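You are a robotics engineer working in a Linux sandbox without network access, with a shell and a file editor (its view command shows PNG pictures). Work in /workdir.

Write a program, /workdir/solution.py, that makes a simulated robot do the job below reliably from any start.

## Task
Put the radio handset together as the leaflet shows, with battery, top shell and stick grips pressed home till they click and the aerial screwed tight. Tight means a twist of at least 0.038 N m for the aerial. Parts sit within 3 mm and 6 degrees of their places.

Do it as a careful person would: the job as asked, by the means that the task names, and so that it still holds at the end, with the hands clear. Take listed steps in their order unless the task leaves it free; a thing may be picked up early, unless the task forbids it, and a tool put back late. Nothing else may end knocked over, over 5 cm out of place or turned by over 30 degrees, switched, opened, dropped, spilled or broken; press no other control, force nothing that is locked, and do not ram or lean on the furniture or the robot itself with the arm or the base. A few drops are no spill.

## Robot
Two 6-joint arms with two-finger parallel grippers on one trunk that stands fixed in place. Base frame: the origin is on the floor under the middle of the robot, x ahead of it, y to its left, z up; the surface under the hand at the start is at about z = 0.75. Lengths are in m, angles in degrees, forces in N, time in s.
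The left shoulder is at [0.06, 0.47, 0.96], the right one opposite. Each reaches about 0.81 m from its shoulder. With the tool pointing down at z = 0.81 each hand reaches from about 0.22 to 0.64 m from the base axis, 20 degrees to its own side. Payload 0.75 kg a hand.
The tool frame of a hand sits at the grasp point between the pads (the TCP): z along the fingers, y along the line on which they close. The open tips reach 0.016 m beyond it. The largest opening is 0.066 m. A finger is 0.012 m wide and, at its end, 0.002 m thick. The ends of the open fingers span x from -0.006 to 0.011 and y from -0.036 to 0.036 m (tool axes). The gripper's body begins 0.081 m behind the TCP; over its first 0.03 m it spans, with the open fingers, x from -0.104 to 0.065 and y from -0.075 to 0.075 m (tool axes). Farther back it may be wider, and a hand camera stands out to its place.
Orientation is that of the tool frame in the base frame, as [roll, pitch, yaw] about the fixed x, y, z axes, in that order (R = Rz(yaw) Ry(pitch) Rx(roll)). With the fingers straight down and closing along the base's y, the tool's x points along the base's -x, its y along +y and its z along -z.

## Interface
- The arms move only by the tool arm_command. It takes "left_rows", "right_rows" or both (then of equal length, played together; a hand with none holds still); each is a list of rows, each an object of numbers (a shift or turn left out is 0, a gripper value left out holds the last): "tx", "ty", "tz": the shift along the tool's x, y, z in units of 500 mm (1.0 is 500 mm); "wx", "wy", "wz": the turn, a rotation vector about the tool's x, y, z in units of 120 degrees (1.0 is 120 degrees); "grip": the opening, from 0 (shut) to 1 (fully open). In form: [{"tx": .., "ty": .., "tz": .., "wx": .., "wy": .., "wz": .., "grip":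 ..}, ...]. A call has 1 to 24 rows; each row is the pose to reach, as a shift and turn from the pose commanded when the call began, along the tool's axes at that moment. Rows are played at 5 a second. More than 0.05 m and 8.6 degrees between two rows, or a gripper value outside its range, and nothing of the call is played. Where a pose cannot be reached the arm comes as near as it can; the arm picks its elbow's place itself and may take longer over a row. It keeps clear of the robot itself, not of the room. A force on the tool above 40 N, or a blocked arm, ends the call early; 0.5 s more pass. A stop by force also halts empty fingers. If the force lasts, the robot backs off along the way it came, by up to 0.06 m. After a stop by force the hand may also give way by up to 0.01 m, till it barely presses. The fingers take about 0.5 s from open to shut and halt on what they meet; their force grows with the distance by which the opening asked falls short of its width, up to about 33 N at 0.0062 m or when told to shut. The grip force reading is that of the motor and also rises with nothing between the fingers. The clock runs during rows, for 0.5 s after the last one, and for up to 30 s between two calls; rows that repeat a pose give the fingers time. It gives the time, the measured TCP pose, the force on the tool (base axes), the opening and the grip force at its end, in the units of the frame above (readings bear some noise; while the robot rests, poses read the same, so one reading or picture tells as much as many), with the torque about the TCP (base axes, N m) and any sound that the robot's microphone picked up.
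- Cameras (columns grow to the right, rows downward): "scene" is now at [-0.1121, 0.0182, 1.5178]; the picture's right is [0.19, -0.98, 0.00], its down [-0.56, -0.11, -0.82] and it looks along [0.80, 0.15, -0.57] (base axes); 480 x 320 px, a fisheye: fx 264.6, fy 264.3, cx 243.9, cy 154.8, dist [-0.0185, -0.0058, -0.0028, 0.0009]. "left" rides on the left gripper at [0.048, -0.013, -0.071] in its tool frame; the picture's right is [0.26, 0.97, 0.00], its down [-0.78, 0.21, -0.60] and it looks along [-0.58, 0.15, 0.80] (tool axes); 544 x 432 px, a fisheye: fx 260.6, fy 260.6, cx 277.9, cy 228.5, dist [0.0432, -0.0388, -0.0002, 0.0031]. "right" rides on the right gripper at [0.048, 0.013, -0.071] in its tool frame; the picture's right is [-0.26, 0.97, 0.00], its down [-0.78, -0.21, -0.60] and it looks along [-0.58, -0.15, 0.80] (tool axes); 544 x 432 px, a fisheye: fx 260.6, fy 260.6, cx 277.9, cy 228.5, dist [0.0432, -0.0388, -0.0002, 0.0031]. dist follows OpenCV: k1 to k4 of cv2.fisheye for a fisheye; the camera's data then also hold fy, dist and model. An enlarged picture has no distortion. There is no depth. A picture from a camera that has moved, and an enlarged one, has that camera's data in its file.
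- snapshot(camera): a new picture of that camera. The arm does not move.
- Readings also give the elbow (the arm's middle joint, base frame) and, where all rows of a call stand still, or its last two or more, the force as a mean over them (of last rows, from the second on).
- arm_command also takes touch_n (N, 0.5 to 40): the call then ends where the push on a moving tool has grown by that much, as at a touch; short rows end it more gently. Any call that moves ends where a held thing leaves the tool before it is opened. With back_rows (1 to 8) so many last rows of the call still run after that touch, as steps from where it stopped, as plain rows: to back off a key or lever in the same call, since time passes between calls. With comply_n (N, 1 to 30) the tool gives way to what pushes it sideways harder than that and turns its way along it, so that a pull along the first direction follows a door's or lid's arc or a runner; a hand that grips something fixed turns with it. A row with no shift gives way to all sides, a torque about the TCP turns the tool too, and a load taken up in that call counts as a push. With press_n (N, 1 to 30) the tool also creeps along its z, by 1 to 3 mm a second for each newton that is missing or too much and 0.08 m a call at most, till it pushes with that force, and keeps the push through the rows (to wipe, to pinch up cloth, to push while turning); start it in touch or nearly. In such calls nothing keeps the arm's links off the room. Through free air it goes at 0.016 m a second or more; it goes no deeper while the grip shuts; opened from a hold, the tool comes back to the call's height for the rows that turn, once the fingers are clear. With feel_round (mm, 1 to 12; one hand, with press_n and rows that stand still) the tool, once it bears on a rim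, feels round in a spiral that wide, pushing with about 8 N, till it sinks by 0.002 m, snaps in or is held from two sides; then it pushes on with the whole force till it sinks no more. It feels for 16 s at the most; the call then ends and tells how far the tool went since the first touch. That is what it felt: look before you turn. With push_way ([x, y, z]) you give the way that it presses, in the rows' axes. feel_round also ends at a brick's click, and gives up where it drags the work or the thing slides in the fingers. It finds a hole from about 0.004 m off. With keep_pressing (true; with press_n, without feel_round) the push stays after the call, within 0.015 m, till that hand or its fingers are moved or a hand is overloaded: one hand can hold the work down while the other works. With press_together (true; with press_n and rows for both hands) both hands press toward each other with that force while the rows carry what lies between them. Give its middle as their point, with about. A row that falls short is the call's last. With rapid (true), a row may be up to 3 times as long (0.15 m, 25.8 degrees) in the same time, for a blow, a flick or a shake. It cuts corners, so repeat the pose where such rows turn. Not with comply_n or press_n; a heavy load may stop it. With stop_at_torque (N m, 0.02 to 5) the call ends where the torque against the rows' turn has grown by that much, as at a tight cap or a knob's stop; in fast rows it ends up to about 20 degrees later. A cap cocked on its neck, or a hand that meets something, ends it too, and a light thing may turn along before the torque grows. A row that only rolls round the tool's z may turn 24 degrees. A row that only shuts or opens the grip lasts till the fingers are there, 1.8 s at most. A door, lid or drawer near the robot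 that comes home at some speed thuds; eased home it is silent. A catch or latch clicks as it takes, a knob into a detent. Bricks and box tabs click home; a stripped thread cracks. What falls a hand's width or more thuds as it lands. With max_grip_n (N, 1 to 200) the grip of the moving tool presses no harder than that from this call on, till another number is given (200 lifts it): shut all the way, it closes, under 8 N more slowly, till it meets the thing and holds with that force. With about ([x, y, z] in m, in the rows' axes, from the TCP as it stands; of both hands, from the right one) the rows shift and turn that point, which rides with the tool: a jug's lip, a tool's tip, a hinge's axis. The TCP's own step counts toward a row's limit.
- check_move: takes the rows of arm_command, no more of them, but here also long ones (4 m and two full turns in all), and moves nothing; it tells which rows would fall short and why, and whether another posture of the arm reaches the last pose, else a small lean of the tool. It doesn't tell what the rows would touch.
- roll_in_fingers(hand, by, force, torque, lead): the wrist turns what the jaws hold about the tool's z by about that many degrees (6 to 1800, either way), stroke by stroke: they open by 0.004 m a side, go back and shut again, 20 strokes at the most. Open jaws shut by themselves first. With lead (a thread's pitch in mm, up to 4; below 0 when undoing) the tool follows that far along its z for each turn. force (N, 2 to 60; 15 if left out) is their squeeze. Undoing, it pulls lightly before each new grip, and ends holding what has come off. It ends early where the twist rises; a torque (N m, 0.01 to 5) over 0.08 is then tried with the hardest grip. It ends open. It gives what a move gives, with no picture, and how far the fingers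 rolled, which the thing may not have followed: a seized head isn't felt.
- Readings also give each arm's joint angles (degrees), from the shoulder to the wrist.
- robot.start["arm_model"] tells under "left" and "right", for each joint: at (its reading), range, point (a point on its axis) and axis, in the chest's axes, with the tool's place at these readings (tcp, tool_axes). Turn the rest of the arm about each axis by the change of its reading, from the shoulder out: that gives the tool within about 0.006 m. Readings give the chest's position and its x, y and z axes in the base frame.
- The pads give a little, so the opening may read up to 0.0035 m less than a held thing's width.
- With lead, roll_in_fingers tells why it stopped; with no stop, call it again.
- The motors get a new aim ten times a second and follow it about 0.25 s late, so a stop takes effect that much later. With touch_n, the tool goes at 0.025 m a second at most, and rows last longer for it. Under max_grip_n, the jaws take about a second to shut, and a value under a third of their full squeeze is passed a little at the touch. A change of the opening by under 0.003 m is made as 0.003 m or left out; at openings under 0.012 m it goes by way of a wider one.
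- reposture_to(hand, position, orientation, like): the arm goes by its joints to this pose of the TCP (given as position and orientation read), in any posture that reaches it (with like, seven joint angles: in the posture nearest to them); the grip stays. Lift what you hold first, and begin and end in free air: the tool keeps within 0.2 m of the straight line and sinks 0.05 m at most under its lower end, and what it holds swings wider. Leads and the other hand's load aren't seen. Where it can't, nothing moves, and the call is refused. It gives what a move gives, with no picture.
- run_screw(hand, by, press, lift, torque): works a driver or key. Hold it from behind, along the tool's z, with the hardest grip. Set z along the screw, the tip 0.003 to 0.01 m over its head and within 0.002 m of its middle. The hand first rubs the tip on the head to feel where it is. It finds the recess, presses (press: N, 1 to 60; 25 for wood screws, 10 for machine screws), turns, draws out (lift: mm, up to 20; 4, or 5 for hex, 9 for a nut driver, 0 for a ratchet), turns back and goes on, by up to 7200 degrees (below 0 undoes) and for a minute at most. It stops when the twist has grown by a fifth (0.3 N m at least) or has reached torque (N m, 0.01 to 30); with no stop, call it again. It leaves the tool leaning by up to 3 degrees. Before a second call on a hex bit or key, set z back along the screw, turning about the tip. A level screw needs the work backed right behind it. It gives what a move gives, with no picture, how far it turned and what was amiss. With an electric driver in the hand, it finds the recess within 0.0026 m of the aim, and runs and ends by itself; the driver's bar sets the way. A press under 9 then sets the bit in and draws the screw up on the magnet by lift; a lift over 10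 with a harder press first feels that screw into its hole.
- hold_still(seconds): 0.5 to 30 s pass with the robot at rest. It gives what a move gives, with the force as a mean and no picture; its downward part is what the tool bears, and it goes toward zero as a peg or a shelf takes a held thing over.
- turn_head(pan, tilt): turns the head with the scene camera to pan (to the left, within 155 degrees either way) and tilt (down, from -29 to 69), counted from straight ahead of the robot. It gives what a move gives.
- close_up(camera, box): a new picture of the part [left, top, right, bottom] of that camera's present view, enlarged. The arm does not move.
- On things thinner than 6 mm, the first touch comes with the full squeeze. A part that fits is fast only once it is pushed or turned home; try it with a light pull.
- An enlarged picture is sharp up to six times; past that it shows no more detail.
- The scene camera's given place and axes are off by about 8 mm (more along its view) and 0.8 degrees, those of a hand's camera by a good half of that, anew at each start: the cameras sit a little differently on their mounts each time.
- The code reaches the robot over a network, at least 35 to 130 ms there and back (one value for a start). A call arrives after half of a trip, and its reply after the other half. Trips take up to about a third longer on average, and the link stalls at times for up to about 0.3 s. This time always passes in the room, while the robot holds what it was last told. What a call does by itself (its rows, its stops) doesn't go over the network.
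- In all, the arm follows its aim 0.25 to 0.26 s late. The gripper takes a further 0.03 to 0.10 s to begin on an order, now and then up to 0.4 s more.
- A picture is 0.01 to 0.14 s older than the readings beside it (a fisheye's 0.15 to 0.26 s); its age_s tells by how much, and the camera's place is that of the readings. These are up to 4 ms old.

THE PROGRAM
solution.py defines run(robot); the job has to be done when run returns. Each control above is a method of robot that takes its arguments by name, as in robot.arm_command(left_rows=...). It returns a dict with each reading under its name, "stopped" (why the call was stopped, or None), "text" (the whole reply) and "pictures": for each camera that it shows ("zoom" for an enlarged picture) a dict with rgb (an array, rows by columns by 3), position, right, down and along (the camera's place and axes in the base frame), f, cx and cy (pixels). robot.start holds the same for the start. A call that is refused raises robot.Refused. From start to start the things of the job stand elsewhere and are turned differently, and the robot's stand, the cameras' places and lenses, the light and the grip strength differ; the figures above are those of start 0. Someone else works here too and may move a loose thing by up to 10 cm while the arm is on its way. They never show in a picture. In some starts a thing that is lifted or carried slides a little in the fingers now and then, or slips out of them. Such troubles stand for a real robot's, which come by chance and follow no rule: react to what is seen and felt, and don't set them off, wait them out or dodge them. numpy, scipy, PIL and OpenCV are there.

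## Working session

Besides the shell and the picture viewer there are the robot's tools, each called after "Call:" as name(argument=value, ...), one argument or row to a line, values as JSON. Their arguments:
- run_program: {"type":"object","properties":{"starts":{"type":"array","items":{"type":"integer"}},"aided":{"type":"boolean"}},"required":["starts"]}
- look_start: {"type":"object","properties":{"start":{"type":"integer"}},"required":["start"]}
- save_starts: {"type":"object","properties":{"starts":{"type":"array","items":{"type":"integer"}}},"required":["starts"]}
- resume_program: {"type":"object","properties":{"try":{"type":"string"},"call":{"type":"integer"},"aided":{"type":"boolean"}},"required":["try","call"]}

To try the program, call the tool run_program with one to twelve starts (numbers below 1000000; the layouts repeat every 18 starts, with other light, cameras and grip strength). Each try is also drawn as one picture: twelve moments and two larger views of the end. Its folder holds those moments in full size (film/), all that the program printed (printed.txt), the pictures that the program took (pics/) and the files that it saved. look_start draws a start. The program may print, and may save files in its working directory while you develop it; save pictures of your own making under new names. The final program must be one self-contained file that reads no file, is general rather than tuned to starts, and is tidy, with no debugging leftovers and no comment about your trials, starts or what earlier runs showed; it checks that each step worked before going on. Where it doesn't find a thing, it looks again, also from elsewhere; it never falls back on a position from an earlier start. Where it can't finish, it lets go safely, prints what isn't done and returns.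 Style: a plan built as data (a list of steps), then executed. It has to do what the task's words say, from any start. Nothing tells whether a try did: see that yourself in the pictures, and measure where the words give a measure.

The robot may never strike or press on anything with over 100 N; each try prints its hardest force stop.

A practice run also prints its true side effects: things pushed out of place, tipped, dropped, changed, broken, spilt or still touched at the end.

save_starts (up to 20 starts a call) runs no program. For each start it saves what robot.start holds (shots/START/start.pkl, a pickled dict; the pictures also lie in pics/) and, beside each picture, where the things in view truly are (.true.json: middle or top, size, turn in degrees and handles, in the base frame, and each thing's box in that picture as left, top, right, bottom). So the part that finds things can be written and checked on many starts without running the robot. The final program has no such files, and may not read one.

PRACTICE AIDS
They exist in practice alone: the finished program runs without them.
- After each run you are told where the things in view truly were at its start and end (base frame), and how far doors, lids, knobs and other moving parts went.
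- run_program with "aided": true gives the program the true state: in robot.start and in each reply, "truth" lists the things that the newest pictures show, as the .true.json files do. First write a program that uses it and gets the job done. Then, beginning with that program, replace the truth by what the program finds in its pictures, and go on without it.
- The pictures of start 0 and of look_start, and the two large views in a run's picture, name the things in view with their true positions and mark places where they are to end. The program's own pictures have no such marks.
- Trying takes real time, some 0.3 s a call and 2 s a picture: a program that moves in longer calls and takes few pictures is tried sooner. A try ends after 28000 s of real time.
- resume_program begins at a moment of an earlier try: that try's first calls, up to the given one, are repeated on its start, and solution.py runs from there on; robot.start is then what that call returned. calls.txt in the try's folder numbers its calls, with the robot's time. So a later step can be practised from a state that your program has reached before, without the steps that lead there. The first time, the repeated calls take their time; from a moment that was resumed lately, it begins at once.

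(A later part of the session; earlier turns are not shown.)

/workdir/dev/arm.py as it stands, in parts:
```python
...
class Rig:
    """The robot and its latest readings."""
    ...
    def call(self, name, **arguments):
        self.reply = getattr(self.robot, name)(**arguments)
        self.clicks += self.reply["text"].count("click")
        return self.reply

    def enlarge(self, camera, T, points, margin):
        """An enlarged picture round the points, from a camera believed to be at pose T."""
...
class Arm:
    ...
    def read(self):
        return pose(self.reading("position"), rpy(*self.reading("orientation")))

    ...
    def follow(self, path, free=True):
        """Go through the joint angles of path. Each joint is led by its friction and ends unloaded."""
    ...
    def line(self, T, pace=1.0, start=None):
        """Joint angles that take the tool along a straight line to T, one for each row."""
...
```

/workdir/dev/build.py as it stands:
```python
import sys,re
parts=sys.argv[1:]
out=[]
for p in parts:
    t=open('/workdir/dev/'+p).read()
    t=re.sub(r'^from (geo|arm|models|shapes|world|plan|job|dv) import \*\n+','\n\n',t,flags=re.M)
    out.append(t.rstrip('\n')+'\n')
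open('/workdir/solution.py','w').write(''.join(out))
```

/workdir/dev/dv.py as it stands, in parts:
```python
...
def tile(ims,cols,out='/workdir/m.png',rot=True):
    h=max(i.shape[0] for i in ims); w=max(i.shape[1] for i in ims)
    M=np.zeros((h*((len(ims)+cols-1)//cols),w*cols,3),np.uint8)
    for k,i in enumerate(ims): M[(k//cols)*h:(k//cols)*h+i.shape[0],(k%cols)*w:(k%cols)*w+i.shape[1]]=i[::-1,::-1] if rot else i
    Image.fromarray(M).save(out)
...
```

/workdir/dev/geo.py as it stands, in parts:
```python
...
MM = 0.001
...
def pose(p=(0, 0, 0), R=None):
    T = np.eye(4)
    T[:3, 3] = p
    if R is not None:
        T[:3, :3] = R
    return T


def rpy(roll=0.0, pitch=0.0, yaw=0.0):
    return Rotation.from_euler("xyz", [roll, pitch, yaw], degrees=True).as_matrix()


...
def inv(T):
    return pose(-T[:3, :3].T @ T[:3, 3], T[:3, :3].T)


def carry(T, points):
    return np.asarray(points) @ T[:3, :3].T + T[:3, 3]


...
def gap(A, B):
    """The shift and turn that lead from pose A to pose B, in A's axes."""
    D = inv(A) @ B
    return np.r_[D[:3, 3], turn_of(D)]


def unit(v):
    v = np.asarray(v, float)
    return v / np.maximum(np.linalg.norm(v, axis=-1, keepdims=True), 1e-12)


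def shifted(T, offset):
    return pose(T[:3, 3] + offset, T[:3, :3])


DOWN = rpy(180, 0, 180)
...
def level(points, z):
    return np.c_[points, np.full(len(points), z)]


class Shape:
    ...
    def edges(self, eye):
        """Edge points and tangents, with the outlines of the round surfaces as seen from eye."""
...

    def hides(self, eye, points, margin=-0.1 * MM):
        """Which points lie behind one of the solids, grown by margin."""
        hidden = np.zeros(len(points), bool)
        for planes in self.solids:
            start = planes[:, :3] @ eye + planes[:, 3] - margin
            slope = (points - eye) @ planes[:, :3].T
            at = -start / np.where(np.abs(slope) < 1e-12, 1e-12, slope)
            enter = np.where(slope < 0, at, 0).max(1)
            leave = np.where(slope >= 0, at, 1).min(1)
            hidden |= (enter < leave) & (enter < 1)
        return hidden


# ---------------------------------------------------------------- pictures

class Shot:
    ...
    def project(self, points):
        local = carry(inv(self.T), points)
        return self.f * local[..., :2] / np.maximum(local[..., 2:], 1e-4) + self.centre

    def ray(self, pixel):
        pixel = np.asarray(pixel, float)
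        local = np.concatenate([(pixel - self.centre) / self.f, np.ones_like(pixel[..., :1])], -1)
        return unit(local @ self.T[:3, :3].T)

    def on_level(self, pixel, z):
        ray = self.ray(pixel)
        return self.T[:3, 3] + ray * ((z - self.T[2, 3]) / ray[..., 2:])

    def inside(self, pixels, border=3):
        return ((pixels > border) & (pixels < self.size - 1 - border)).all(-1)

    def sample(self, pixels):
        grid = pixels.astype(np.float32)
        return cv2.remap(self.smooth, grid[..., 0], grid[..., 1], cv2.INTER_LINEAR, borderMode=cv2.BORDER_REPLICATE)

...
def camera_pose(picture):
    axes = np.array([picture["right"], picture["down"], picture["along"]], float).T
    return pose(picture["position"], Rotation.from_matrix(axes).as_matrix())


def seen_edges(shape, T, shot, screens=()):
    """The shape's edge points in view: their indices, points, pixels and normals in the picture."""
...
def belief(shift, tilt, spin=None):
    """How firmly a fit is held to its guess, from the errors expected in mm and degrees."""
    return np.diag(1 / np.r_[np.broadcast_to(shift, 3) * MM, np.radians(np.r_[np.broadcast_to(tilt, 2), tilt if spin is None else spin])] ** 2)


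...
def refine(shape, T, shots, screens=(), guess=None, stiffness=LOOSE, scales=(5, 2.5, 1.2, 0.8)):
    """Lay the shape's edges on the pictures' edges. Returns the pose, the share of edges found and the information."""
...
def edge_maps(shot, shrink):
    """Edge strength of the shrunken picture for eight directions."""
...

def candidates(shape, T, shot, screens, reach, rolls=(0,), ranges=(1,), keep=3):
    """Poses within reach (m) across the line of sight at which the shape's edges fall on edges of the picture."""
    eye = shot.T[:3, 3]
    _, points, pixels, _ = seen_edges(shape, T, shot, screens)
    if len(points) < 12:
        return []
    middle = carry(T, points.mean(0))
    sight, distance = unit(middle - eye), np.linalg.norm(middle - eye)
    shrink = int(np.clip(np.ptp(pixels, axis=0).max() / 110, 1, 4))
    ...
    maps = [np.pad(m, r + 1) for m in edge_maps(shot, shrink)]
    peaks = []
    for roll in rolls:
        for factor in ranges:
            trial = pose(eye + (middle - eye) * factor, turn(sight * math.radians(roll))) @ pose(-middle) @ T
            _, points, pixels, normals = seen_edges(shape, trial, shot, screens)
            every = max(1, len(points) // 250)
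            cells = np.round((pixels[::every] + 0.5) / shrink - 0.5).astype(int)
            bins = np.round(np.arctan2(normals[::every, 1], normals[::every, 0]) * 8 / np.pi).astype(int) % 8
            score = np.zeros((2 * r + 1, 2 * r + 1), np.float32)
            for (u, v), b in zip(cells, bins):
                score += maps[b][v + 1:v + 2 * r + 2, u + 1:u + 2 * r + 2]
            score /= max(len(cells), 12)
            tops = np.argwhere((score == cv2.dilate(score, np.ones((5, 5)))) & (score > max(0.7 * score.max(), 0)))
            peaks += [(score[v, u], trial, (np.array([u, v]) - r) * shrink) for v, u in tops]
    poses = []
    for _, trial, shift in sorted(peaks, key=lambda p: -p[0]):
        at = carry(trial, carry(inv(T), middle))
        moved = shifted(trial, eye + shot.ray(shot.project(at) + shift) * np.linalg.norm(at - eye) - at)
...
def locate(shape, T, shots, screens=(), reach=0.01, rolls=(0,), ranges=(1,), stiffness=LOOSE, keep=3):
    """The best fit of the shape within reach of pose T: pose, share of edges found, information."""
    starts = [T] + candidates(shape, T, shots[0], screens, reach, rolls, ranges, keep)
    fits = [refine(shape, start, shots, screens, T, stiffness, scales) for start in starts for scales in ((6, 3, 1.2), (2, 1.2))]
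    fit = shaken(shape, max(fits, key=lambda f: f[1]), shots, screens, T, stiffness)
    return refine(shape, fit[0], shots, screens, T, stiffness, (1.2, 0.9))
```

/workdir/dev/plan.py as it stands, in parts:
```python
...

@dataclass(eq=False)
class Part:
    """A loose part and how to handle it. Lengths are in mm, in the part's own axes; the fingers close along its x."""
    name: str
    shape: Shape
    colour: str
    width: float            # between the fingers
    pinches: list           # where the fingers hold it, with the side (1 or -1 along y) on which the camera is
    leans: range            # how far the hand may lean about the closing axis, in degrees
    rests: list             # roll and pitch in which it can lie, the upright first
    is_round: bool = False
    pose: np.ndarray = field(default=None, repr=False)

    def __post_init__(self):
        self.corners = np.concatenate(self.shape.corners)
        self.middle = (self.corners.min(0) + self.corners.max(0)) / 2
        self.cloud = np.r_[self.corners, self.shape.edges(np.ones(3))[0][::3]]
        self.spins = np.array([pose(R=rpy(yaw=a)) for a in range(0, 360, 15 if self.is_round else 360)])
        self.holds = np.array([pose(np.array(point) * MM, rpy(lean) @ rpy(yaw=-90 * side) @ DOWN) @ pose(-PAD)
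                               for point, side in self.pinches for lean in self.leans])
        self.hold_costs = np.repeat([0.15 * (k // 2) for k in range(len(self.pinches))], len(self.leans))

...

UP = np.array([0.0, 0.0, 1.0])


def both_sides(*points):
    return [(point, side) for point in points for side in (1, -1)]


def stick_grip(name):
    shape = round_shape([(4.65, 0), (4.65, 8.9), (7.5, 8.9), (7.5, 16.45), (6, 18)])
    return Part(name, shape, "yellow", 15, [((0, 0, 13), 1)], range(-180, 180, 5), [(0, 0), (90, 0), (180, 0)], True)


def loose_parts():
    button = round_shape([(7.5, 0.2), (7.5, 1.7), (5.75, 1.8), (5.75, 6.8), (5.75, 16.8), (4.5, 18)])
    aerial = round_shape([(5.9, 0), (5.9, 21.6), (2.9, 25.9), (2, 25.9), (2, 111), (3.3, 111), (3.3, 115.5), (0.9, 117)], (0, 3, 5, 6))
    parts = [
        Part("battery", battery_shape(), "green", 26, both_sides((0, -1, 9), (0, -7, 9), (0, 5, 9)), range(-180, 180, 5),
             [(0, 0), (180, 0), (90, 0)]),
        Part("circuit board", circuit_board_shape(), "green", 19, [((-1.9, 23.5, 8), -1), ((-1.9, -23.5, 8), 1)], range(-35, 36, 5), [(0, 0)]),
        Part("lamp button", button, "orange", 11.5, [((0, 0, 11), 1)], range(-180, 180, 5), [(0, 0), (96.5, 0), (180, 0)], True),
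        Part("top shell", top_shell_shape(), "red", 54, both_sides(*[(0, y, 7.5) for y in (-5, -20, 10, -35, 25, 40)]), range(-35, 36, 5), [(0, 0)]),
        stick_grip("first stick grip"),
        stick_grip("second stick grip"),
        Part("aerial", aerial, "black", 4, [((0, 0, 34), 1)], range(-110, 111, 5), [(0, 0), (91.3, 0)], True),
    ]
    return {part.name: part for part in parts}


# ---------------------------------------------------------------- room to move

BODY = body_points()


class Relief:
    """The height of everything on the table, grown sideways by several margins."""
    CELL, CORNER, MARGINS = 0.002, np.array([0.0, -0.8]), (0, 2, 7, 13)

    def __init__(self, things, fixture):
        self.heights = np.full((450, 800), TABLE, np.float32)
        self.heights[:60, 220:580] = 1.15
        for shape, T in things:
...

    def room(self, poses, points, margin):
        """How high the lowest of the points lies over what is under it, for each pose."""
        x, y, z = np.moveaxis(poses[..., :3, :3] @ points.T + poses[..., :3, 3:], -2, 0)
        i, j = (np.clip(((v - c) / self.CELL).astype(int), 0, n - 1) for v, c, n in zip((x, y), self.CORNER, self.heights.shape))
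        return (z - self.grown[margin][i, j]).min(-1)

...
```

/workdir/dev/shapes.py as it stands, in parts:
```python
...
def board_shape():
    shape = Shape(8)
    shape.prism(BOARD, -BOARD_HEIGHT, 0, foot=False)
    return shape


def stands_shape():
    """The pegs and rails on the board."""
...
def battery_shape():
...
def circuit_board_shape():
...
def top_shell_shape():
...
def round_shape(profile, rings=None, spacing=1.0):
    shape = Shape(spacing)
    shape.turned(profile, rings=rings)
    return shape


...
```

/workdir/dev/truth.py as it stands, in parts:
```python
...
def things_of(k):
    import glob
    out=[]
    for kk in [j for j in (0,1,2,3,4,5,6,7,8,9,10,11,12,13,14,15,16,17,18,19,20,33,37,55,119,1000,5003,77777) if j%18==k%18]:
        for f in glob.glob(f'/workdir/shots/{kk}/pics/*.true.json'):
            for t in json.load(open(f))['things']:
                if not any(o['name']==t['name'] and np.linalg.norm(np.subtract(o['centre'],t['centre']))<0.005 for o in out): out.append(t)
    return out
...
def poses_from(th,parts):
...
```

```bash
cd /workdir/dev && python3 - <<'E'
import re
g=open('geo.py').read()
if 'def sweep' not in g:
    g+='''


def sweep(shape, shot, xs, ys, z, yaws):
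    """The pose on a level grid at which the shape's edges fall best on those of the picture."""
    maps, spots = np.array(edge_maps(shot, 2)), np.array([(x, y, z) for x in xs for y in ys])
    best = []
    for yaw in yaws:
        R = rpy(yaw=yaw)
        _, points, _, normals = seen_edges(shape, pose(spots.mean(0), R), shot)
        cells = np.clip((shot.project(points @ R.T + spots[:, None]) + 0.5) / 2, 0, np.array(maps.shape[:0:-1]) - 1).astype(int)
        score = maps[directions(normals), cells[..., 1], cells[..., 0]].mean(1)
        best.append((score.max(), pose(spots[score.argmax()], R)))
    return max(best, key=lambda b: b[0])[1]
'''
    g=g.replace('''def candidates(''','''def directions(normals):
    return np.round(np.arctan2(normals[:, 1], normals[:, 0]) * 8 / np.pi).astype(int) % 8


def candidates(''')
    g=g.replace('''            bins = np.round(np.arctan2(normals[::every, 1], normals[::every, 0]) * 8 / np.pi).astype(int) % 8
''','').replace('zip(cells, bins)','zip(cells, directions(normals[::every]))').replace('\n\n\n\ndef sweep','\n\n\ndef sweep')
    open('geo.py','w').write(g)
p=open('plan.py').read()
p=p.replace('    colour: str\n','    tint: tuple             # its red, green and blue as shares of those of the board\'s wood\n')
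p=p.replace('shape, "yellow"','shape, (1.2, 1.28, 0.55)').replace('battery_shape(), "green"','battery_shape(), (0.29, 1.0, 0.92)').replace('circuit_board_shape(), "green"','circuit_board_shape(), (0.24, 0.71, 0.62)').replace('"orange"','(1.3, 0.85, 0.44)').replace('"red"','(1.0, 0.36, 0.44)').replace('"black"','(0.23, 0.25, 0.3)')
open('plan.py','w').write(p)
E
cat > world.py <<'E'
from plan import *


# ---------------------------------------------------------------- finding things

def wood_colour(shot, fixture):
    spots = np.stack(np.meshgrid(np.linspace(-0.13, 0.11, 25), np.linspace(-0.25, 0.25, 50), [0]), -1).reshape(-1, 3)
    pixels = shot.project(carry(fixture, spots))
    pixels = pixels[shot.inside(pixels)]
    return np.median(shot.sample(pixels[None])[0], axis=0) if len(pixels) > 20 else None


def tinted(shot, colour):
    """Where the picture has this colour, lit or in shade."""
    ratio = np.log((shot.smooth + 4) / (colour + 4))
    return ((ratio.std(-1) < 0.1) & (np.abs(ratio.mean(-1) + 0.1) < 0.5)).astype(np.uint8)


def silhouette(shape, T, shot):
    mask = np.zeros(shot.rgb.shape[:2], np.uint8)
    for corners in shape.corners:
        cv2.fillConvexPoly(mask, cv2.convexHull(np.round(shot.project(carry(T, corners))).astype(np.int32)), 1)
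    return mask


def landed(part, T, eye, ground):
    """The pose at which the part meets the ground when it is slid along the line of sight."""
    sight = unit(carry(T, part.middle) - eye)
    trials = np.array([shifted(T, s * sight) for s in np.arange(-0.06, 0.04, 0.0005)])
    return trials[(ground.room(trials, part.cloud, 0) < 0.0002).argmax()]


def sightings(part, shot, wood, ground):
    """Scores and poses of the part on the patches of its colour."""
    mask = cv2.morphologyEx(tinted(shot, wood * part.tint), cv2.MORPH_CLOSE, np.ones((5, 5)))
    count, labels, stats, centres = cv2.connectedComponentsWithStats(mask)
    found, eye = [], shot.T[:3, 3]
    for k in range(1, count):
        spot = shot.on_level(centres[k], TABLE + 0.022)
        area = stats[k, cv2.CC_STAT_AREA] * (np.linalg.norm(spot - eye) / shot.f) ** 2
        if not 0.15 < area / part.area < 2 or not ground.within_bounds(spot):
            continue
        patch, fits = labels == k, []
        for R in part.attitudes:
            T = landed(part, pose(spot - R @ part.patch, R), eye, ground)
            fits.append(refine(part.shape, T, [shot], stiffness=belief(6, 5, 15), scales=(5, 2.5, 1.2)))
        scored = []
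        for T, share, _ in sorted(fits, key=lambda f: -f[1])[:4]:
            T, share, _ = locate(part.shape, T, [shot], reach=0.004, stiffness=belief(6, 5, 15), keep=1)
            covered = (silhouette(part.shape, T, shot) & patch).sum() / patch.sum()
            scored.append((share * covered, landed(part, T, eye, ground)))
        found.append(max(scored, key=lambda s: s[0]))
    return found
E
python3 - <<'E'
p=open('/workdir/dev/plan.py').read()
p=p.replace('''        self.spins =''','''        self.area = np.prod(np.sort(np.ptp(self.corners, axis=0))[1:]) * (0.4 if self.name == "aerial" else 1)
        self.patch = self.middle if self.name != "aerial" else np.array([0, 0, 0.012])
        self.attitudes = [rpy(*rest, yaw) for rest in self.rests for yaw in range(0, 360, 360 if self.is_round and rest[0] % 180 == 0 else 20)]
        self.spins =''',1)
p=p.replace('''    def room(''','''    def within_bounds(self, spot):
        return 0.1 < spot[0] < self.far_edge + 0.13 and abs(spot[1]) < 0.6

    def room(''',1)
open('/workdir/dev/plan.py','w').write(p)
E
cat > t19.py <<'E'
from truth import *
from world import *
import time
R=pickle.load(open('scene.pkl','rb'))
for k in (101,103,104,105,106):
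    parts=loose_parts(); F,leaf=poses_from(things_of(k),parts)
    ground=Relief([(board_shape(),F),(stands_shape(),F)],F)
    for n,p in parts.items():
        if n.startswith('second'): continue
        t=time.time(); out=[]
        for s in R[k][1:]:
            out+=sightings(p,s,wood_colour(s,F),ground)
        out.sort(key=lambda o:-o[0])
        def d(T):
            g=min([gap(o.pose,T) for o in parts.values() if o.tint==p.tint],key=lambda g:np.linalg.norm(g[:3]))*([1e3]*3+[57.3]*3)
            return np.round(g).astype(int).tolist() if np.linalg.norm(g[:3])<30 else 'far'
        print(k,n[:8],'%.1fs'%(time.time()-t),' | '.join('%.2f %s'%(s,d(T)) for s,T in out[:5]))
E
python3 t19.py
```

```text
101 battery 0.0s 
101 circuit  1.8s 0.68 [1, 1, -1, -1, 0, 180]
101 lamp but 1.3s 0.89 [-7, 0, 9, 77, 74, 56]
101 top shel 3.0s 0.92 [-1, 0, 0, 0, 0, 1] | 0.40 far
101 first st 4.9s 0.79 [0, 1, 0, 3, 1, 6] | 0.73 [-2, 0, 0, 1, 6, -4] | 0.69 far | 0.60 far
101 aerial 19.3s 0.91 [-4, 0, 7, 0, -1, 0] | 0.87 far | 0.82 far | 0.43 far | 0.36 far
103 battery 3.3s 0.91 [1, -3, 18, -176, 3, 6] | 0.77 far
103 circuit  3.2s 0.57 [-1, 0, 0, 1, -2, -177] | 0.40 far
103 lamp but 1.2s 0.79 [-6, 4, 10, 100, 48, 41]
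103 top shel 2.6s 0.65 [0, 1, -1, -4, -1, 179] | 0.24 far
103 first st 5.6s 0.68 far | 0.67 [-1, 2, 0, 5, 3, -13] | 0.65 [1, 1, 0, 3, -2, 8] | 0.64 far | 0.08 far
103 aerial 14.3s 0.84 [-3, 2, 7, 0, -1, 0] | 0.80 far | 0.56 far | 0.51 far | 0.50 far
104 battery 1.4s 0.85 [-7, -10, 13, -3, 0, -2]
104 circuit  3.1s 0.70 [1, 0, -1, -1, 1, 180] | 0.32 far
104 lamp but 1.2s 0.69 [0, 0, 0, 0, 0, 0]
104 top shel 2.7s 0.90 [0, 0, 0, 0, 0, 0] | 0.24 far
104 first st 4.8s 0.72 [0, 0, 0, 3, 1, -17] | 0.65 far | 0.61 [0, 0, 0, 3, 0, 6] | 0.53 far
104 aerial 9.7s 0.91 [-4, 0, 8, 0, -1, -1] | 0.47 far | 0.42 far | 0.35 far | 0.24 far
105 battery 3.5s 0.98 [-1, -1, 0, -2, -1, -1] | 0.79 far
105 circuit  3.7s 0.61 [-2, 0, 2, 3, -5, -2] | 0.36 far
105 lamp but 1.3s 0.86 [-8, -1, 10, 82, 82, 68]
105 top shel 2.9s 0.88 [1, 2, 0, 16, -15, -2] | 0.18 far
105 first st 6.5s 0.73 [-1, 1, 1, 3, 4, -7] | 0.69 far | 0.69 [0, 0, 0, 1, 1, 7] | 0.56 far | 0.03 far
105 aerial 23.4s 0.86 [-5, 2, 8, 0, -1, 0] | 0.56 far | 0.56 far | 0.47 far | 0.40 far
106 battery 1.6s 0.73 far
106 circuit  1.5s 0.43 [-7, -1, 1, -4, 3, 8]
106 lamp but 1.1s 0.80 [-8, 1, 10, 91, 70, 62]
106 top shel 2.6s 0.89 [0, 0, 0, 0, 0, 0] | 0.22 far
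106 first st 5.1s 0.74 [-11, 5, 14, 4, -1, -11] | 0.65 far | 0.59 [0, 0, 0, 2, 0, -12] | 0.52 far
106 aerial 10.3s 0.81 [-4, 1, 8, 0, -1, 0] | 0.50 far | 0.39 far | 0.39 far | 0.37 far
```

```bash
cd /workdir/dev && cat > x1.py <<'E'
import pickle
def run(robot):
    rig=Rig(robot)
    for a,s in zip(rig.arms,(1,-1)):
        a.follow(a.line(pose((0.27,s*0.44,1.05),DOWN)))
    r=rig.call('turn_head',pan=0,tilt=52)
    r=rig.call('snapshot',camera='scene'); truth=r['truth']; cam=camera_pose(r['pictures']['scene'])
    if isinstance(truth,dict): truth=truth.get('things',truth)
    S=[t for t in truth if t['name']=='lower shell'][0]['centre']; F=pose([S[0],S[1],0.764])
    box=lambda x,y,z:np.array([(a,b,c) for a in x for b in y for c in z])
    pics=[rig.enlarge('scene',cam,box((0.2,0.75),(-0.5,0.7),(0.75,1.0)),0)]
    for y in ((-0.03,0.36),(-0.42,0.03)): pics.append(rig.enlarge('scene',cam,carry(F,box((-0.2,0.2),y,(0,))),0))
    names=[]
    for t in truth:
        if t['name'] in('block battery','circuit board','lamp button','top shell','stick grip','aerial'):
            pics.append(rig.enlarge('scene',cam,np.array([t['centre']]),5)); names.append(t['name'])
    pickle.dump(dict(pics=pics,names=names,truth=truth,cam=cam),open('log.pkl','wb'))
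    print(len(names),rig.reply['text'][:600] if S[1]==0 else '')
E
python3 build.py geo.py shapes.py arm.py x1.py
```

```text
(no output)
```

Call:
run_program(
  starts=[109,110,111,112,115,117,122,123],
  aided=true,
)

```text
start 109: the program crashed; ended at 9 s after 4 calls; force stops 0; side effects: none; picture: runs/015_start109/film.png
truly, at the start (base frame, m): circuit board middle [0.4, 0.17, 0.786], turned -90.0 degrees; block battery middle [0.305, 0.21, 0.773], turned 31.0 degrees; top shell middle [0.407, -0.226, 0.771], turned -76.0 degrees; stick grip middle [0.245, 0.173, 0.773], turned -68.0 degrees; stick grip middle [0.269, -0.134, 0.773], turned -164.0 degrees; aerial middle [0.325, -0.222, 0.822], turned -90.0 degrees; lower shell middle [0.365, 0.0, 0.781], turned -90.0 degrees; handset job board middle [0.355, 0.0, 0.761], turned -90.0 degrees; radio handset leaflet middle [0.612, 0.369, 0.883], turned -91.0 degrees; artificial plant middle [0.583, -0.066, 0.781], turned -129.0 degrees; plush flower middle [0.592, -0.199, 0.768]; striped plush pig middle [0.684, -0.201, 0.776]
truly, at the end (base frame, m): circuit board middle [0.4, 0.17, 0.786], turned -90.0 degrees; lamp button middle [0.501, 0.084, 0.756], turned 88.0 degrees; block battery middle [0.305, 0.21, 0.773], turned 31.0 degrees; top shell middle [0.407, -0.226, 0.771], turned -76.0 degrees; stick grip middle [0.245, 0.173, 0.773], turned -68.0 degrees; stick grip middle [0.269, -0.134, 0.773], turned -164.0 degrees; aerial middle [0.325, -0.222, 0.822], turned -90.0 degrees; radio handset leaflet middle [0.612, 0.369, 0.883], turned -91.0 degrees
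Traceback (most recent call last):
  File "solution.py", line 771, in run
    S=[t for t in truth if t['name']=='lower shell'][0]['centre']; F=pose([S[0],S[1],0.764])
      ~~~~~~~~~~~~~~~~~~~~~~~~~~~~~~~~~~~~~~~~~~~~~~^^^
IndexError: list index out of range

start 110: the program crashed; ended at 8 s after 4 calls; force stops 0; side effects: none; picture: runs/015_start110/film.png
truly, at the start (base frame, m): circuit board middle [0.4, 0.17, 0.786], turned -90.0 degrees; lamp button middle [0.417, 0.019, 0.773], turned -4.0 degrees; block battery middle [0.438, 0.092, 0.773], turned -86.0 degrees; top shell middle [0.478, -0.252, 0.767], turned 93.0 degrees; stick grip middle [0.414, -0.056, 0.773], turned 177.0 degrees; stick grip middle [0.449, -0.055, 0.773], turned -173.0 degrees; aerial middle [0.325, -0.222, 0.822], turned -90.0 degrees; lower shell middle [0.365, 0.0, 0.781], turned -90.0 degrees; handset job board middle [0.355, 0.0, 0.761], turned -90.0 degrees; plush flower middle [0.592, -0.199, 0.768]; radio handset leaflet middle [0.602, 0.387, 0.883], turned -91.0 degrees; artificial plant middle [0.583, -0.066, 0.781], turned -129.0 degrees; striped plush pig middle [0.684, -0.201, 0.776]; drive stick middle [0.712, -0.254, 0.787], turned to -0.0 degrees (shut 0.0, open 25.0); remote control middle [0.74, -0.221, 0.761], turned -136.0 degrees
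truly, at the end (base frame, m): circuit board middle [0.4, 0.17, 0.786], turned -90.0 degrees; lamp button middle [0.417, 0.019, 0.773], turned -4.0 degrees; block battery middle [0.438, 0.092, 0.773], turned -86.0 degrees; top shell middle [0.478, -0.252, 0.767], turned 93.0 degrees; stick grip middle [0.414, -0.056, 0.773], turned 177.0 degrees; stick grip middle [0.449, -0.055, 0.773], turned -173.0 degrees; aerial middle [0.325, -0.222, 0.822], turned -90.0 degrees; radio handset leaflet middle [0.602, 0.387, 0.883], turned -91.0 degrees
truly, parts that move: drive stick turns from 0 (shut) to 25 (open) degrees: -0 at the start, -0 to -0 on the way, -0 at the end
Traceback (most recent call last):
  File "solution.py", line 771, in run
    S=[t for t in truth if t['name']=='lower shell'][0]['centre']; F=pose([S[0],S[1],0.764])
      ~~~~~~~~~~~~~~~~~~~~~~~~~~~~~~~~~~~~~~~~~~~~~~^^^
IndexError: list index out of range

start 111: the program crashed; ended at 8 s after 4 calls; force stops 0; side effects: none; picture: runs/015_start111/film.png
truly, at the start (base frame, m): circuit board middle [0.4, 0.27, 0.786], turned -90.0 degrees; lamp button middle [0.268, 0.026, 0.773], turned -175.0 degrees; block battery middle [0.461, 0.161, 0.773], turned -13.0 degrees; top shell middle [0.413, -0.193, 0.767], turned 122.0 degrees; stick grip middle [0.459, -0.087, 0.773], turned 36.0 degrees; stick grip middle [0.419, -0.046, 0.773], turned -112.0 degrees; aerial middle [0.325, -0.122, 0.822], turned -90.0 degrees; lower shell middle [0.365, 0.1, 0.781], turned -90.0 degrees; handset job board middle [0.355, 0.1, 0.761], turned -90.0 degrees; plush flower middle [0.592, -0.099, 0.768]; artificial plant middle [0.583, 0.034, 0.781], turned -129.0 degrees; radio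 handset leaflet middle [0.595, 0.5, 0.883], turned -90.0 degrees; striped plush pig middle [0.684, -0.101, 0.776]
truly, at the end (base frame, m): circuit board middle [0.4, 0.27, 0.786], turned -90.0 degrees; lamp button middle [0.268, 0.026, 0.773], turned -175.0 degrees; block battery middle [0.461, 0.161, 0.773], turned -13.0 degrees; top shell middle [0.413, -0.193, 0.767], turned 122.0 degrees; stick grip middle [0.459, -0.087, 0.773], turned 36.0 degrees; stick grip middle [0.419, -0.046, 0.773], turned -112.0 degrees; aerial middle [0.325, -0.122, 0.822], turned -90.0 degrees; radio handset leaflet middle [0.595, 0.5, 0.883], turned -90.0 degrees
Traceback (most recent call last):
  File "solution.py", line 771, in run
    S=[t for t in truth if t['name']=='lower shell'][0]['centre']; F=pose([S[0],S[1],0.764])
      ~~~~~~~~~~~~~~~~~~~~~~~~~~~~~~~~~~~~~~~~~~~~~~^^^
IndexError: list index out of range

start 112: the program crashed; ended at 9 s after 4 calls; force stops 0; side effects: none; picture: runs/015_start112/film.png
truly, at the start (base frame, m): circuit board middle [0.4, 0.27, 0.786], turned -90.0 degrees; lamp button middle [0.269, 0.007, 0.773], turned 44.0 degrees; block battery middle [0.448, 0.054, 0.773], turned 97.0 degrees; top shell middle [0.367, -0.188, 0.765], turned 169.0 degrees; stick grip middle [0.476, 0.207, 0.773], turned -39.0 degrees; stick grip middle [0.349, 0.22, 0.773], turned -63.0 degrees; aerial middle [0.325, -0.122, 0.822], turned -90.0 degrees; lower shell middle [0.365, 0.1, 0.781], turned -90.0 degrees; handset job board middle [0.355, 0.1, 0.761], turned -90.0 degrees; artificial plant middle [0.583, 0.034, 0.781], turned -129.0 degrees; plush flower middle [0.592, -0.099, 0.768]; radio handset leaflet middle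 [0.612, 0.491, 0.883], turned -85.0 degrees; striped plush pig middle [0.684, -0.101, 0.776]
truly, at the end (base frame, m): circuit board middle [0.4, 0.27, 0.786], turned -90.0 degrees; lamp button middle [0.269, 0.007, 0.773], turned 44.0 degrees; block battery middle [0.448, 0.054, 0.773], turned 97.0 degrees; top shell middle [0.367, -0.188, 0.765], turned 169.0 degrees; stick grip middle [0.476, 0.207, 0.773], turned -39.0 degrees; stick grip middle [0.349, 0.22, 0.773], turned -63.0 degrees; aerial middle [0.325, -0.122, 0.822], turned -90.0 degrees; radio handset leaflet middle [0.612, 0.491, 0.883], turned -85.0 degrees
Traceback (most recent call last):
  File "solution.py", line 771, in run
    S=[t for t in truth if t['name']=='lower shell'][0]['centre']; F=pose([S[0],S[1],0.764])
      ~~~~~~~~~~~~~~~~~~~~~~~~~~~~~~~~~~~~~~~~~~~~~~^^^
IndexError: list index out of range

start 115: the program crashed; ended at 9 s after 4 calls; force stops 0; side effects: none; picture: runs/015_start115/film.png
truly, at the start (base frame, m): circuit board middle [0.4, 0.22, 0.786], turned -90.0 degrees; lamp button middle [0.271, -0.121, 0.773], turned -163.0 degrees; block battery middle [0.269, 0.162, 0.773], turned 122.0 degrees; top shell middle [0.399, -0.223, 0.769], turned -68.0 degrees; stick grip middle [0.449, 0.008, 0.773], turned 120.0 degrees; stick grip middle [0.266, -0.243, 0.759], turned -171.0 degrees; aerial middle [0.325, -0.172, 0.822], turned -90.0 degrees; lower shell middle [0.365, 0.05, 0.781], turned -90.0 degrees; handset job board middle [0.355, 0.05, 0.761], turned -90.0 degrees; plush flower middle [0.592, -0.149, 0.768]; artificial plant middle [0.583, -0.016, 0.781], turned -129.0 degrees; radio handset leaflet middle [0.613, 0.433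, 0.883], turned -88.0 degrees; striped plush pig middle [0.684, -0.151, 0.776]
truly, at the end (base frame, m): circuit board middle [0.4, 0.22, 0.786], turned -90.0 degrees; lamp button middle [0.271, -0.121, 0.773], turned -163.0 degrees; block battery middle [0.269, 0.162, 0.773], turned 122.0 degrees; top shell middle [0.399, -0.223, 0.769], turned -68.0 degrees; stick grip middle [0.449, 0.008, 0.773], turned 120.0 degrees; stick grip middle [0.266, -0.243, 0.759], turned -171.0 degrees; aerial middle [0.325, -0.172, 0.822], turned -90.0 degrees; radio handset leaflet middle [0.613, 0.433, 0.883], turned -88.0 degrees
Traceback (most recent call last):
  File "solution.py", line 771, in run
    S=[t for t in truth if t['name']=='lower shell'][0]['centre']; F=pose([S[0],S[1],0.764])
      ~~~~~~~~~~~~~~~~~~~~~~~~~~~~~~~~~~~~~~~~~~~~~~^^^
IndexError: list index out of range

start 117: the program crashed; ended at 8 s after 4 calls; force stops 0; side effects: none; picture: runs/015_start117/film.png
truly, at the start (base frame, m): circuit board middle [0.45, 0.22, 0.786], turned -90.0 degrees; lamp button middle [0.298, -0.086, 0.773], turned 119.0 degrees; block battery middle [0.5, 0.099, 0.773], turned -132.0 degrees; top shell middle [0.481, -0.224, 0.769], turned 139.0 degrees; stick grip middle [0.32, 0.122, 0.773], turned 120.0 degrees; stick grip middle [0.288, 0.062, 0.773], turned 90.0 degrees; aerial middle [0.375, -0.172, 0.822], turned -90.0 degrees; lower shell middle [0.415, 0.05, 0.781], turned -90.0 degrees; handset job board middle [0.405, 0.05, 0.761], turned -90.0 degrees; radio handset leaflet middle [0.657, 0.428, 0.883], turned -90.0 degrees; artificial plant middle [0.633, -0.016, 0.781], turned -129.0 degrees
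truly, at the end (base frame, m): circuit board middle [0.45, 0.22, 0.786], turned -90.0 degrees; lamp button middle [0.298, -0.086, 0.773], turned 119.0 degrees; block battery middle [0.5, 0.099, 0.773], turned -132.0 degrees; top shell middle [0.481, -0.224, 0.769], turned 139.0 degrees; stick grip middle [0.32, 0.122, 0.773], turned 120.0 degrees; stick grip middle [0.288, 0.062, 0.773], turned 90.0 degrees; aerial middle [0.375, -0.172, 0.822], turned -90.0 degrees; radio handset leaflet middle [0.657, 0.428, 0.883], turned -90.0 degrees
Traceback (most recent call last):
  File "solution.py", line 771, in run
    S=[t for t in truth if t['name']=='lower shell'][0]['centre']; F=pose([S[0],S[1],0.764])
      ~~~~~~~~~~~~~~~~~~~~~~~~~~~~~~~~~~~~~~~~~~~~~~^^^
IndexError: list index out of range

start 122: the program crashed; ended at 9 s after 4 calls; force stops 0; side effects: none; picture: runs/015_start122/film.png
truly, at the start (base frame, m): circuit board middle [0.4, 0.27, 0.786], turned -90.0 degrees; lamp button middle [0.25, -0.021, 0.773], turned 110.0 degrees; block battery middle [0.507, 0.177, 0.759], turned -128.0 degrees; top shell middle [0.43, -0.072, 0.771], turned -90.0 degrees; stick grip middle [0.424, -0.177, 0.759], turned 79.0 degrees; stick grip middle [0.35, -0.044, 0.773], turned 99.0 degrees; aerial middle [0.325, -0.122, 0.822], turned -90.0 degrees; lower shell middle [0.365, 0.1, 0.781], turned -90.0 degrees; handset job board middle [0.355, 0.1, 0.761], turned -90.0 degrees; plush flower middle [0.592, -0.099, 0.768]; artificial plant middle [0.583, 0.034, 0.781], turned -129.0 degrees; striped plush pig middle [0.684, -0.101, 0.776]; drive stick middle [0.712, -0.154, 0.787], turned to -0.0 degrees (shut 0.0, open 25.0); radio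 handset leaflet middle [0.605, 0.493, 0.883], turned -89.0 degrees
truly, at the end (base frame, m): circuit board middle [0.4, 0.27, 0.786], turned -90.0 degrees; lamp button middle [0.25, -0.021, 0.773], turned 110.0 degrees; block battery middle [0.507, 0.177, 0.759], turned -128.0 degrees; top shell middle [0.43, -0.072, 0.771], turned -90.0 degrees; stick grip middle [0.424, -0.177, 0.759], turned 79.0 degrees; stick grip middle [0.35, -0.044, 0.773], turned 99.0 degrees; aerial middle [0.325, -0.122, 0.822], turned -90.0 degrees; radio handset leaflet middle [0.605, 0.493, 0.883], turned -89.0 degrees
truly, parts that move: drive stick turns from 0 (shut) to 25 (open) degrees: -0 at the start, -0 to -0 on the way, -0 at the end
Traceback (most recent call last):
  File "solution.py", line 771, in run
    S=[t for t in truth if t['name']=='lower shell'][0]['centre']; F=pose([S[0],S[1],0.764])
      ~~~~~~~~~~~~~~~~~~~~~~~~~~~~~~~~~~~~~~~~~~~~~~^^^
IndexError: list index out of range

start 123: the program crashed; ended at 9 s after 4 calls; force stops 0; side effects: none; picture: runs/015_start123/film.png
truly, at the start (base frame, m): circuit board middle [0.5, 0.12, 0.786], turned -90.0 degrees; lamp button middle [0.415, 0.045, 0.773], turned 18.0 degrees; block battery middle [0.421, 0.105, 0.773], turned -117.0 degrees; top shell middle [0.548, -0.329, 0.764], turned 42.0 degrees; stick grip middle [0.404, -0.124, 0.773], turned -158.0 degrees; stick grip middle [0.336, 0.082, 0.773], turned 62.0 degrees; aerial middle [0.425, -0.272, 0.822], turned -90.0 degrees; lower shell middle [0.465, -0.05, 0.781], turned -90.0 degrees; handset job board middle [0.455, -0.05, 0.761], turned -90.0 degrees
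truly, at the end (base frame, m): circuit board middle [0.5, 0.12, 0.786], turned -90.0 degrees; lamp button middle [0.415, 0.045, 0.773], turned 18.0 degrees; block battery middle [0.421, 0.105, 0.773], turned -117.0 degrees; top shell middle [0.548, -0.329, 0.764], turned 42.0 degrees; stick grip middle [0.404, -0.124, 0.773], turned -158.0 degrees; stick grip middle [0.336, 0.082, 0.773], turned 62.0 degrees; aerial middle [0.425, -0.272, 0.822], turned -90.0 degrees
Traceback (most recent call last):
  File "solution.py", line 771, in run
    S=[t for t in truth if t['name']=='lower shell'][0]['centre']; F=pose([S[0],S[1],0.764])
      ~~~~~~~~~~~~~~~~~~~~~~~~~~~~~~~~~~~~~~~~~~~~~~^^^
IndexError: list index out of range
```

```bash
cd /workdir/dev && python3 - <<'E'
g=open('geo.py').read()
a=g.index('    def hides(self'); b=g.index('# ---------------------------------------------------------------- pictures')
g=g[:a]+'''    def first_hits(self, eye, points, margin=0.0):
        """At what share of the way from eye to each point one of the solids, grown by margin, is met."""
        shares = np.full(len(points), np.inf)
        for planes in self.solids:
            start = planes[:, :3] @ eye + planes[:, 3] - margin
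            slope = (points - eye) @ planes[:, :3].T
            at = -start / np.where(np.abs(slope) < 1e-12, 1e-12, slope)
            enter = np.where(slope < 0, at, 0).max(1)
            leave = np.where(slope >= 0, at, 1).min(1)
            shares = np.minimum(shares, np.where(enter < leave, enter, np.inf))
        return shares

    def hides(self, eye, points, margin=-0.1 * MM):
        return self.first_hits(eye, points, margin) < 1


'''+g[b:]
open('geo.py','w').write(g)
p=open('plan.py').read()
a=p.index('@dataclass(eq=False)'); b=p.index('# ---------------------------------------------------------------- room to move')
p=p[:a]+'''UP = np.array([0.0, 0.0, 1.0])


@dataclass(eq=False)
class Part:
    """A loose part and how to handle it. Lengths are in mm, in the part's own axes; the fingers close along its x."""
    name: str
    shape: Shape
    tint: tuple             # its red, green and blue as shares of those of the board's wood
    blanks: list            # boxes within which it has another colour
    width: float            # between the fingers
    pinches: list           # where the fingers hold it, with the side (1 or -1 along y) on which the camera is
    leans: range            # how far the hand may lean about the closing axis, in degrees
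    rests: list             # roll and pitch in which it can lie, the upright first
    is_round: bool = False
    pose: np.ndarray = field(default=None, repr=False)

    def __post_init__(self):
        self.corners = np.concatenate(self.shape.corners)
        self.middle = (self.corners.min(0) + self.corners.max(0)) / 2
        self.cloud = np.r_[self.corners, self.shape.edges(np.ones(3))[0][::3]]
        self.attitudes = [rpy(*rest, yaw) for rest in self.rests for yaw in range(0, 360, 360 if self.is_round and rest[0] % 180 == 0 else 15)]
        self.spins = np.array([pose(R=rpy(yaw=a)) for a in range(0, 360, 15 if self.is_round else 360)])
        self.holds = np.array([pose(np.array(point) * MM, rpy(lean) @ rpy(yaw=-90 * side) @ DOWN) @ pose(-PAD)
                               for point, side in self.pinches for lean in self.leans])
        self.hold_costs = np.repeat([0.15 * (k // 2) for k in range(len(self.pinches))], len(self.leans))

    def resting(self, R, spot):
        """The pose in which the part lies, turned by R, with its middle over the spot."""
        return pose(spot - np.r_[(R @ self.middle)[:2], (self.corners @ R[2]).min()], R)

    def squared(self, T):
        """For a round part, the same pose with its x axis level."""
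        if not self.is_round:
            return T
        axis = T[:3, 2]
        x = unit(np.cross(UP, axis) if abs(axis[2]) < 0.98 else np.cross((0, 1, 0), axis))
        return pose(T[:3, 3], np.c_[x, np.cross(axis, x), axis])

    def coloured(self, T, shot, pixels):
        """At which of the pixels the part at pose T would show its colour."""
        eye = carry(inv(T), shot.T[:3, 3])
        rays = shot.ray(pixels) @ T[:3, :3] * 2
        shares = self.shape.first_hits(eye, eye + rays)
        points = (eye + np.minimum(shares, 1)[:, None] * rays) / MM
        return np.all([shares < 1] + [((points < low) | (points > high)).any(1) for low, high in self.blanks], axis=0)


def both_sides(*points):
    return [(point, side) for point in points for side in (1, -1)]


def stick_grip(name):
    shape = round_shape([(4.65, 0), (4.65, 8.9), (7.5, 8.9), (7.5, 16.45), (6, 18)])
    return Part(name, shape, (1.2, 1.28, 0.55), [], 15, [((0, 0, 13), 1)], range(-180, 180, 5), [(0, 0), (90, 0), (180, 0)], True)


def loose_parts():
    button = round_shape([(7.5, 0.2), (7.5, 1.7), (5.75, 1.8), (5.75, 6.8), (5.75, 16.8), (4.5, 18)])
    aerial = round_shape([(5.9, 0), (5.9, 21.6), (2.9, 25.9), (2, 25.9), (2, 111), (3.3, 111), (3.3, 115.5), (0.9, 117)], (0, 3, 5, 6))
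    holes = [((-r, y - r, 13), (r, y + r, 15)) for y, r in ((2, 8.8), (-21, 5.6), (-44, 8.8))]
    parts = [
        Part("battery", battery_shape(), (0.3, 1.0, 0.92), [((-15, 11.85, -1), (15, 25, 18))], 26,
             both_sides((0, -1, 9), (0, -7, 9), (0, 5, 9)), range(-180, 180, 5), [(0, 0), (180, 0), (0, 90), (0, -90), (90, 0)]),
        Part("circuit board", circuit_board_shape(), (0.24, 0.71, 0.62), [((-20, -40, 1.7), (20, 40, 30))], 19,
             [((-1.9, 23.5, 8), -1), ((-1.9, -23.5, 8), 1)], range(-35, 36, 5), [(0, 0)]),
        Part("lamp button", button, (1.3, 0.85, 0.44), [], 11.5, [((0, 0, 11), 1)], range(-180, 180, 5), [(0, 0), (96.5, 0), (180, 0)], True),
        Part("top shell", top_shell_shape(), (1.0, 0.36, 0.44), holes + [((-15, 17.2, 13), (15, 73.2, 15))], 54,
             both_sides(*[(0, y, 7.5) for y in (-5, -20, 10, -35, 25, 40)]), range(-35, 36, 5), [(0, 0)]),
        stick_grip("first stick grip"),
        stick_grip("second stick grip"),
        Part("aerial", aerial, (0.23, 0.25, 0.3), [((-9, -9, 25), (9, 9, 120))], 4,
             [((0, 0, 34), 1)], range(-110, 111, 5), [(0, 0), (91.3, 0)], True),
    ]
    return {part.name: part for part in parts}


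'''+p[b:]
open('plan.py','w').write(p)
E
cat > world.py <<'E'
from plan import *


# ---------------------------------------------------------------- finding things

def wood_colour(shot, fixture):
    spots = np.stack(np.meshgrid(np.linspace(-0.13, 0.11, 25), np.linspace(-0.25, 0.25, 50), [0]), -1).reshape(-1, 3)
    pixels = shot.project(carry(fixture, spots))
    pixels = pixels[shot.inside(pixels)]
    return np.median(shot.sample(pixels[None])[0], axis=0) if len(pixels) > 20 else None


def tinted(shot, wood, tint):
    """Where the picture has this tint, lit or in shade."""
    shares = shot.smooth / wood
    likeness = unit(shares) @ unit(tint)
    brightness = np.linalg.norm(shares, axis=-1) / np.linalg.norm(tint)
    rivals = np.max([unit(shares) @ unit(other) for other in WOODS], axis=0)
    dark = max(tint) < 0.5
    return (likeness > (0.97 if dark else np.maximum(rivals, 0.98))) & (brightness > 0.4) & (brightness < 1.5)


WOODS = [(1, 1, 1), (0.7, 0.63, 0.39), (0.85, 0.65, 0.48)]


def landed(part, T, eye, ground):
    """The pose at which the part meets the ground when it is slid along the line of sight."""
    sight = unit(carry(T, part.middle) - eye)
    trials = pose(R=T[:3, :3]) + np.zeros((200, 1, 1))
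    trials[:, :3, 3] = T[:3, 3] + np.linspace(-0.06, 0.04, 200)[:, None] * sight
    return trials[(ground.room(trials, part.cloud, 0) < 0.0002).argmax()]


def grid_over(part, T, shot):
    """Pixels that cover the part at pose T, and the area that each stands for."""
    corners = shot.project(carry(T, part.corners))
    low, high = np.maximum(corners.min(0), 0), np.minimum(corners.max(0), shot.size - 1)
    pitch = max(1, int(math.sqrt(np.prod(np.maximum(high - low, 0)) / 1500) + 0.5))
    pixels = np.stack(np.meshgrid(*[np.arange(int(a), b, pitch, dtype=int) for a, b in zip(low, high)]), -1).reshape(-1, 2)
    return pixels[part.coloured(T, shot, pixels)], pitch ** 2


def overlap(part, T, shot, patch):
    """How well the part at pose T matches a patch of its colour, from 0 to 1."""
    pixels, area = grid_over(part, T, shot)
    common = patch[pixels[:, 1], pixels[:, 0]].sum() * area
    return common / max(len(pixels) * area + patch.sum() - common, 1)


def patches(part, shot, wood, ground):
    """The patches of the part's colour that could be the part."""
    mask = tinted(shot, wood, part.tint)
    scale = shot.f / (shot.T[2, 3] - TABLE) * abs(shot.T[2, 2])
    joined = cv2.morphologyEx(mask.astype(np.uint8), cv2.MORPH_CLOSE, np.ones((2 * int(0.002 * scale) + 1,) * 2))
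    count, labels, stats, centres = cv2.connectedComponentsWithStats(joined)
    for k in range(1, count):
        spot = shot.on_level(centres[k], TABLE + 0.022)
        area = stats[k, cv2.CC_STAT_AREA] * (np.linalg.norm(spot - shot.T[:3, 3]) / shot.f) ** 2
        if 0.25 < area / part.area < 2 and ground.within_bounds(spot):
            yield mask & (labels == k)


def identify(part, shot, patch, ground):
    """The score and pose of the part's best fit to a patch."""
    eye, centre = shot.T[:3, 3], np.argwhere(patch).mean(0)[::-1]
    spot, guesses = shot.on_level(centre, TABLE + 0.022), []
    for R in part.attitudes:
        T = landed(part, pose(spot - R @ part.centre, R), eye, ground)
        pixels, _ = grid_over(part, T, shot)
        if len(pixels):
            T = shifted(T, spot - shot.on_level(pixels.mean(0), TABLE + 0.022))
            guesses.append((overlap(part, T, shot, patch), T))
    fits = [(0.0, None)]
    for _, guess in sorted(guesses, key=lambda g: -g[0])[:6]:
        for scales in ((4, 2, 1), (2, 1)):
            T, share, _ = refine(part.shape, guess, [shot], stiffness=belief(3, part.rocks, 10), scales=scales)
            fits.append((share * overlap(part, T, shot, patch), T))
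    score, T = max(fits, key=lambda f: f[0])
    return score, T if T is None else landed(part, T, eye, ground)
E
python3 - <<'E'
p=open('/workdir/dev/plan.py').read()
p=p.replace('''        self.attitudes =''','''        body = self.corners[self.corners[:, 2] < 0.025]
        self.centre, self.area = (body.min(0) + body.max(0)) / 2, np.prod(np.sort(np.ptp(body, axis=0))[1:])
        self.rocks = 1 + 50 * np.ptp(body, axis=0).max()
        self.attitudes =''',1)
open('/workdir/dev/plan.py','w').write(p)
E
cat > t19.py <<'E'
from truth import *
from world import *
import time
R=pickle.load(open('scene.pkl','rb')); ims=[]
for k in (101,103,104,105,106):
    parts=loose_parts(); F,leaf=poses_from(things_of(k),parts)
    ground=Relief([(board_shape(),F),(stands_shape(),F)],F)
    for s in R[k][1:]:
        im=s.rgb//2
        for p,c in zip(parts.values(),[(0,255,0),(0,160,80),(255,128,0),(255,0,0),(255,255,0),(255,255,0),(0,0,255)]): im[tinted(s,wood_colour(s,F),p.tint)]=c
        ims.append(im[:340])
    for n,p in parts.items():
        if n.startswith('second'): continue
        t=time.time(); out=[]
        for s in R[k][1:]:
            out+=[identify(p,s,m,ground) for m in patches(p,s,wood_colour(s,F),ground)]
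        out=sorted([o for o in out if o[0]>0],key=lambda o:-o[0])
        def d(T):
            g=min([gap(o.pose,T) for o in parts.values() if o.tint==p.tint],key=lambda g:np.linalg.norm(g[:3]))*([1e3]*3+[57.3]*3)
            return np.round(g).astype(int).tolist() if np.linalg.norm(g[:3])<30 else 'far'
        print(k,n[:8],'%.1fs'%(time.time()-t),' | '.join('%.2f %s'%(s,d(T)) for s,T in out[:4]))
tile(ims[:6],3,rot=False)
E
python3 t19.py
```

```text
101 battery 1.4s 0.79 [-1, 0, 0, 0, 3, 2] | 0.30 far
101 circuit  0.9s 0.60 [1, 1, -1, 0, -1, 0] | 0.07 far
101 lamp but 0.5s 0.59 [-6, 0, 8, 76, 73, 64] | 0.13 far | 0.03 far
101 top shel 0.5s 0.84 [-1, 0, 0, 0, 0, 1] | 0.21 far
101 first st 0.6s 0.52 [1, 0, 0, 1, 0, 0] | 0.34 [0, 0, 0, 0, 1, 0] | 0.18 far | 0.17 far
101 aerial 4.4s 0.80 [-5, 0, 7, 0, -1, 0] | 0.23 far | 0.21 far | 0.16 far
103 battery 1.6s 0.64 [0, 0, 0, 0, 1, 0] | 0.34 far
103 circuit  0.5s 0.66 [1, 0, -1, 0, -1, 0]
103 lamp but 0.6s 0.57 [0, 0, 0, 0, 0, 0] | 0.11 far | 0.04 far | 0.02 far
103 top shel 0.5s 0.82 [0, 1, 0, 1, -3, 0] | 0.10 far
103 first st 0.6s 0.46 [0, 1, 0, 1, 1, -1] | 0.30 [7, -3, 18, 180, 0, 0] | 0.18 far | 0.18 far
103 aerial 5.0s 0.73 [-3, 2, 7, 0, -1, 0] | 0.68 far | 0.27 far | 0.22 far
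104 battery 1.5s 0.39 [-8, -22, 14, 2, -3, 179] | 0.32 far
104 circuit  0.5s 0.60 [1, 0, -1, 0, -1, 0]
104 lamp but 0.3s 0.25 [0, 0, 0, 0, 0, 0] | 0.16 far
104 top shel 0.5s 0.80 [0, 0, 0, 0, 0, 0] | 0.13 far
104 first st 0.5s 0.49 [0, 0, 0, 1, 0, -1] | 0.47 [0, 0, 0, 1, 0, -1] | 0.19 far | 0.18 far
104 aerial 3.6s 0.78 [-4, 0, 8, 0, -1, 0] | 0.18 far | 0.14 far | 0.13 far
105 battery 1.5s 0.37 [-15, -7, 20, 3, 98, 19] | 0.29 far
105 circuit  1.0s 0.65 [1, 0, -1, 0, -1, 0] | 0.07 far
105 lamp but 0.3s 0.62 [0, 0, 0, 0, 0, 0] | 0.03 far
105 top shel 0.5s 0.83 [2, 2, 1, 17, -15, -3] | 0.15 far
105 first st 0.5s 0.52 [0, 0, 0, 1, 1, 0] | 0.50 [0, 0, 0, 0, 1, -1] | 0.16 far | 0.05 far
105 aerial 3.8s 0.73 [-5, 2, 8, 0, -1, 0] | 0.46 far | 0.26 far | 0.19 far
106 battery 1.5s 0.77 [0, 0, 0, 0, 0, 0] | 0.32 far
106 circuit  0.5s 0.62 [1, 0, -1, 0, -1, 0]
106 lamp but 0.3s 0.51 [0, 0, 0, 0, 0, 0] | 0.12 far
106 top shel 0.5s 0.81 [0, 0, 0, 0, 0, 0] | 0.09 far
106 first st 0.7s 0.49 [0, 0, 0, 1, 0, 0] | 0.31 [15, -11, 8, 42, -101, -101] | 0.17 far | 0.17 far
106 aerial 3.7s 0.66 [-4, 1, 7, 0, -1, 0] | 0.16 far | 0.15 far | 0.13 far
```

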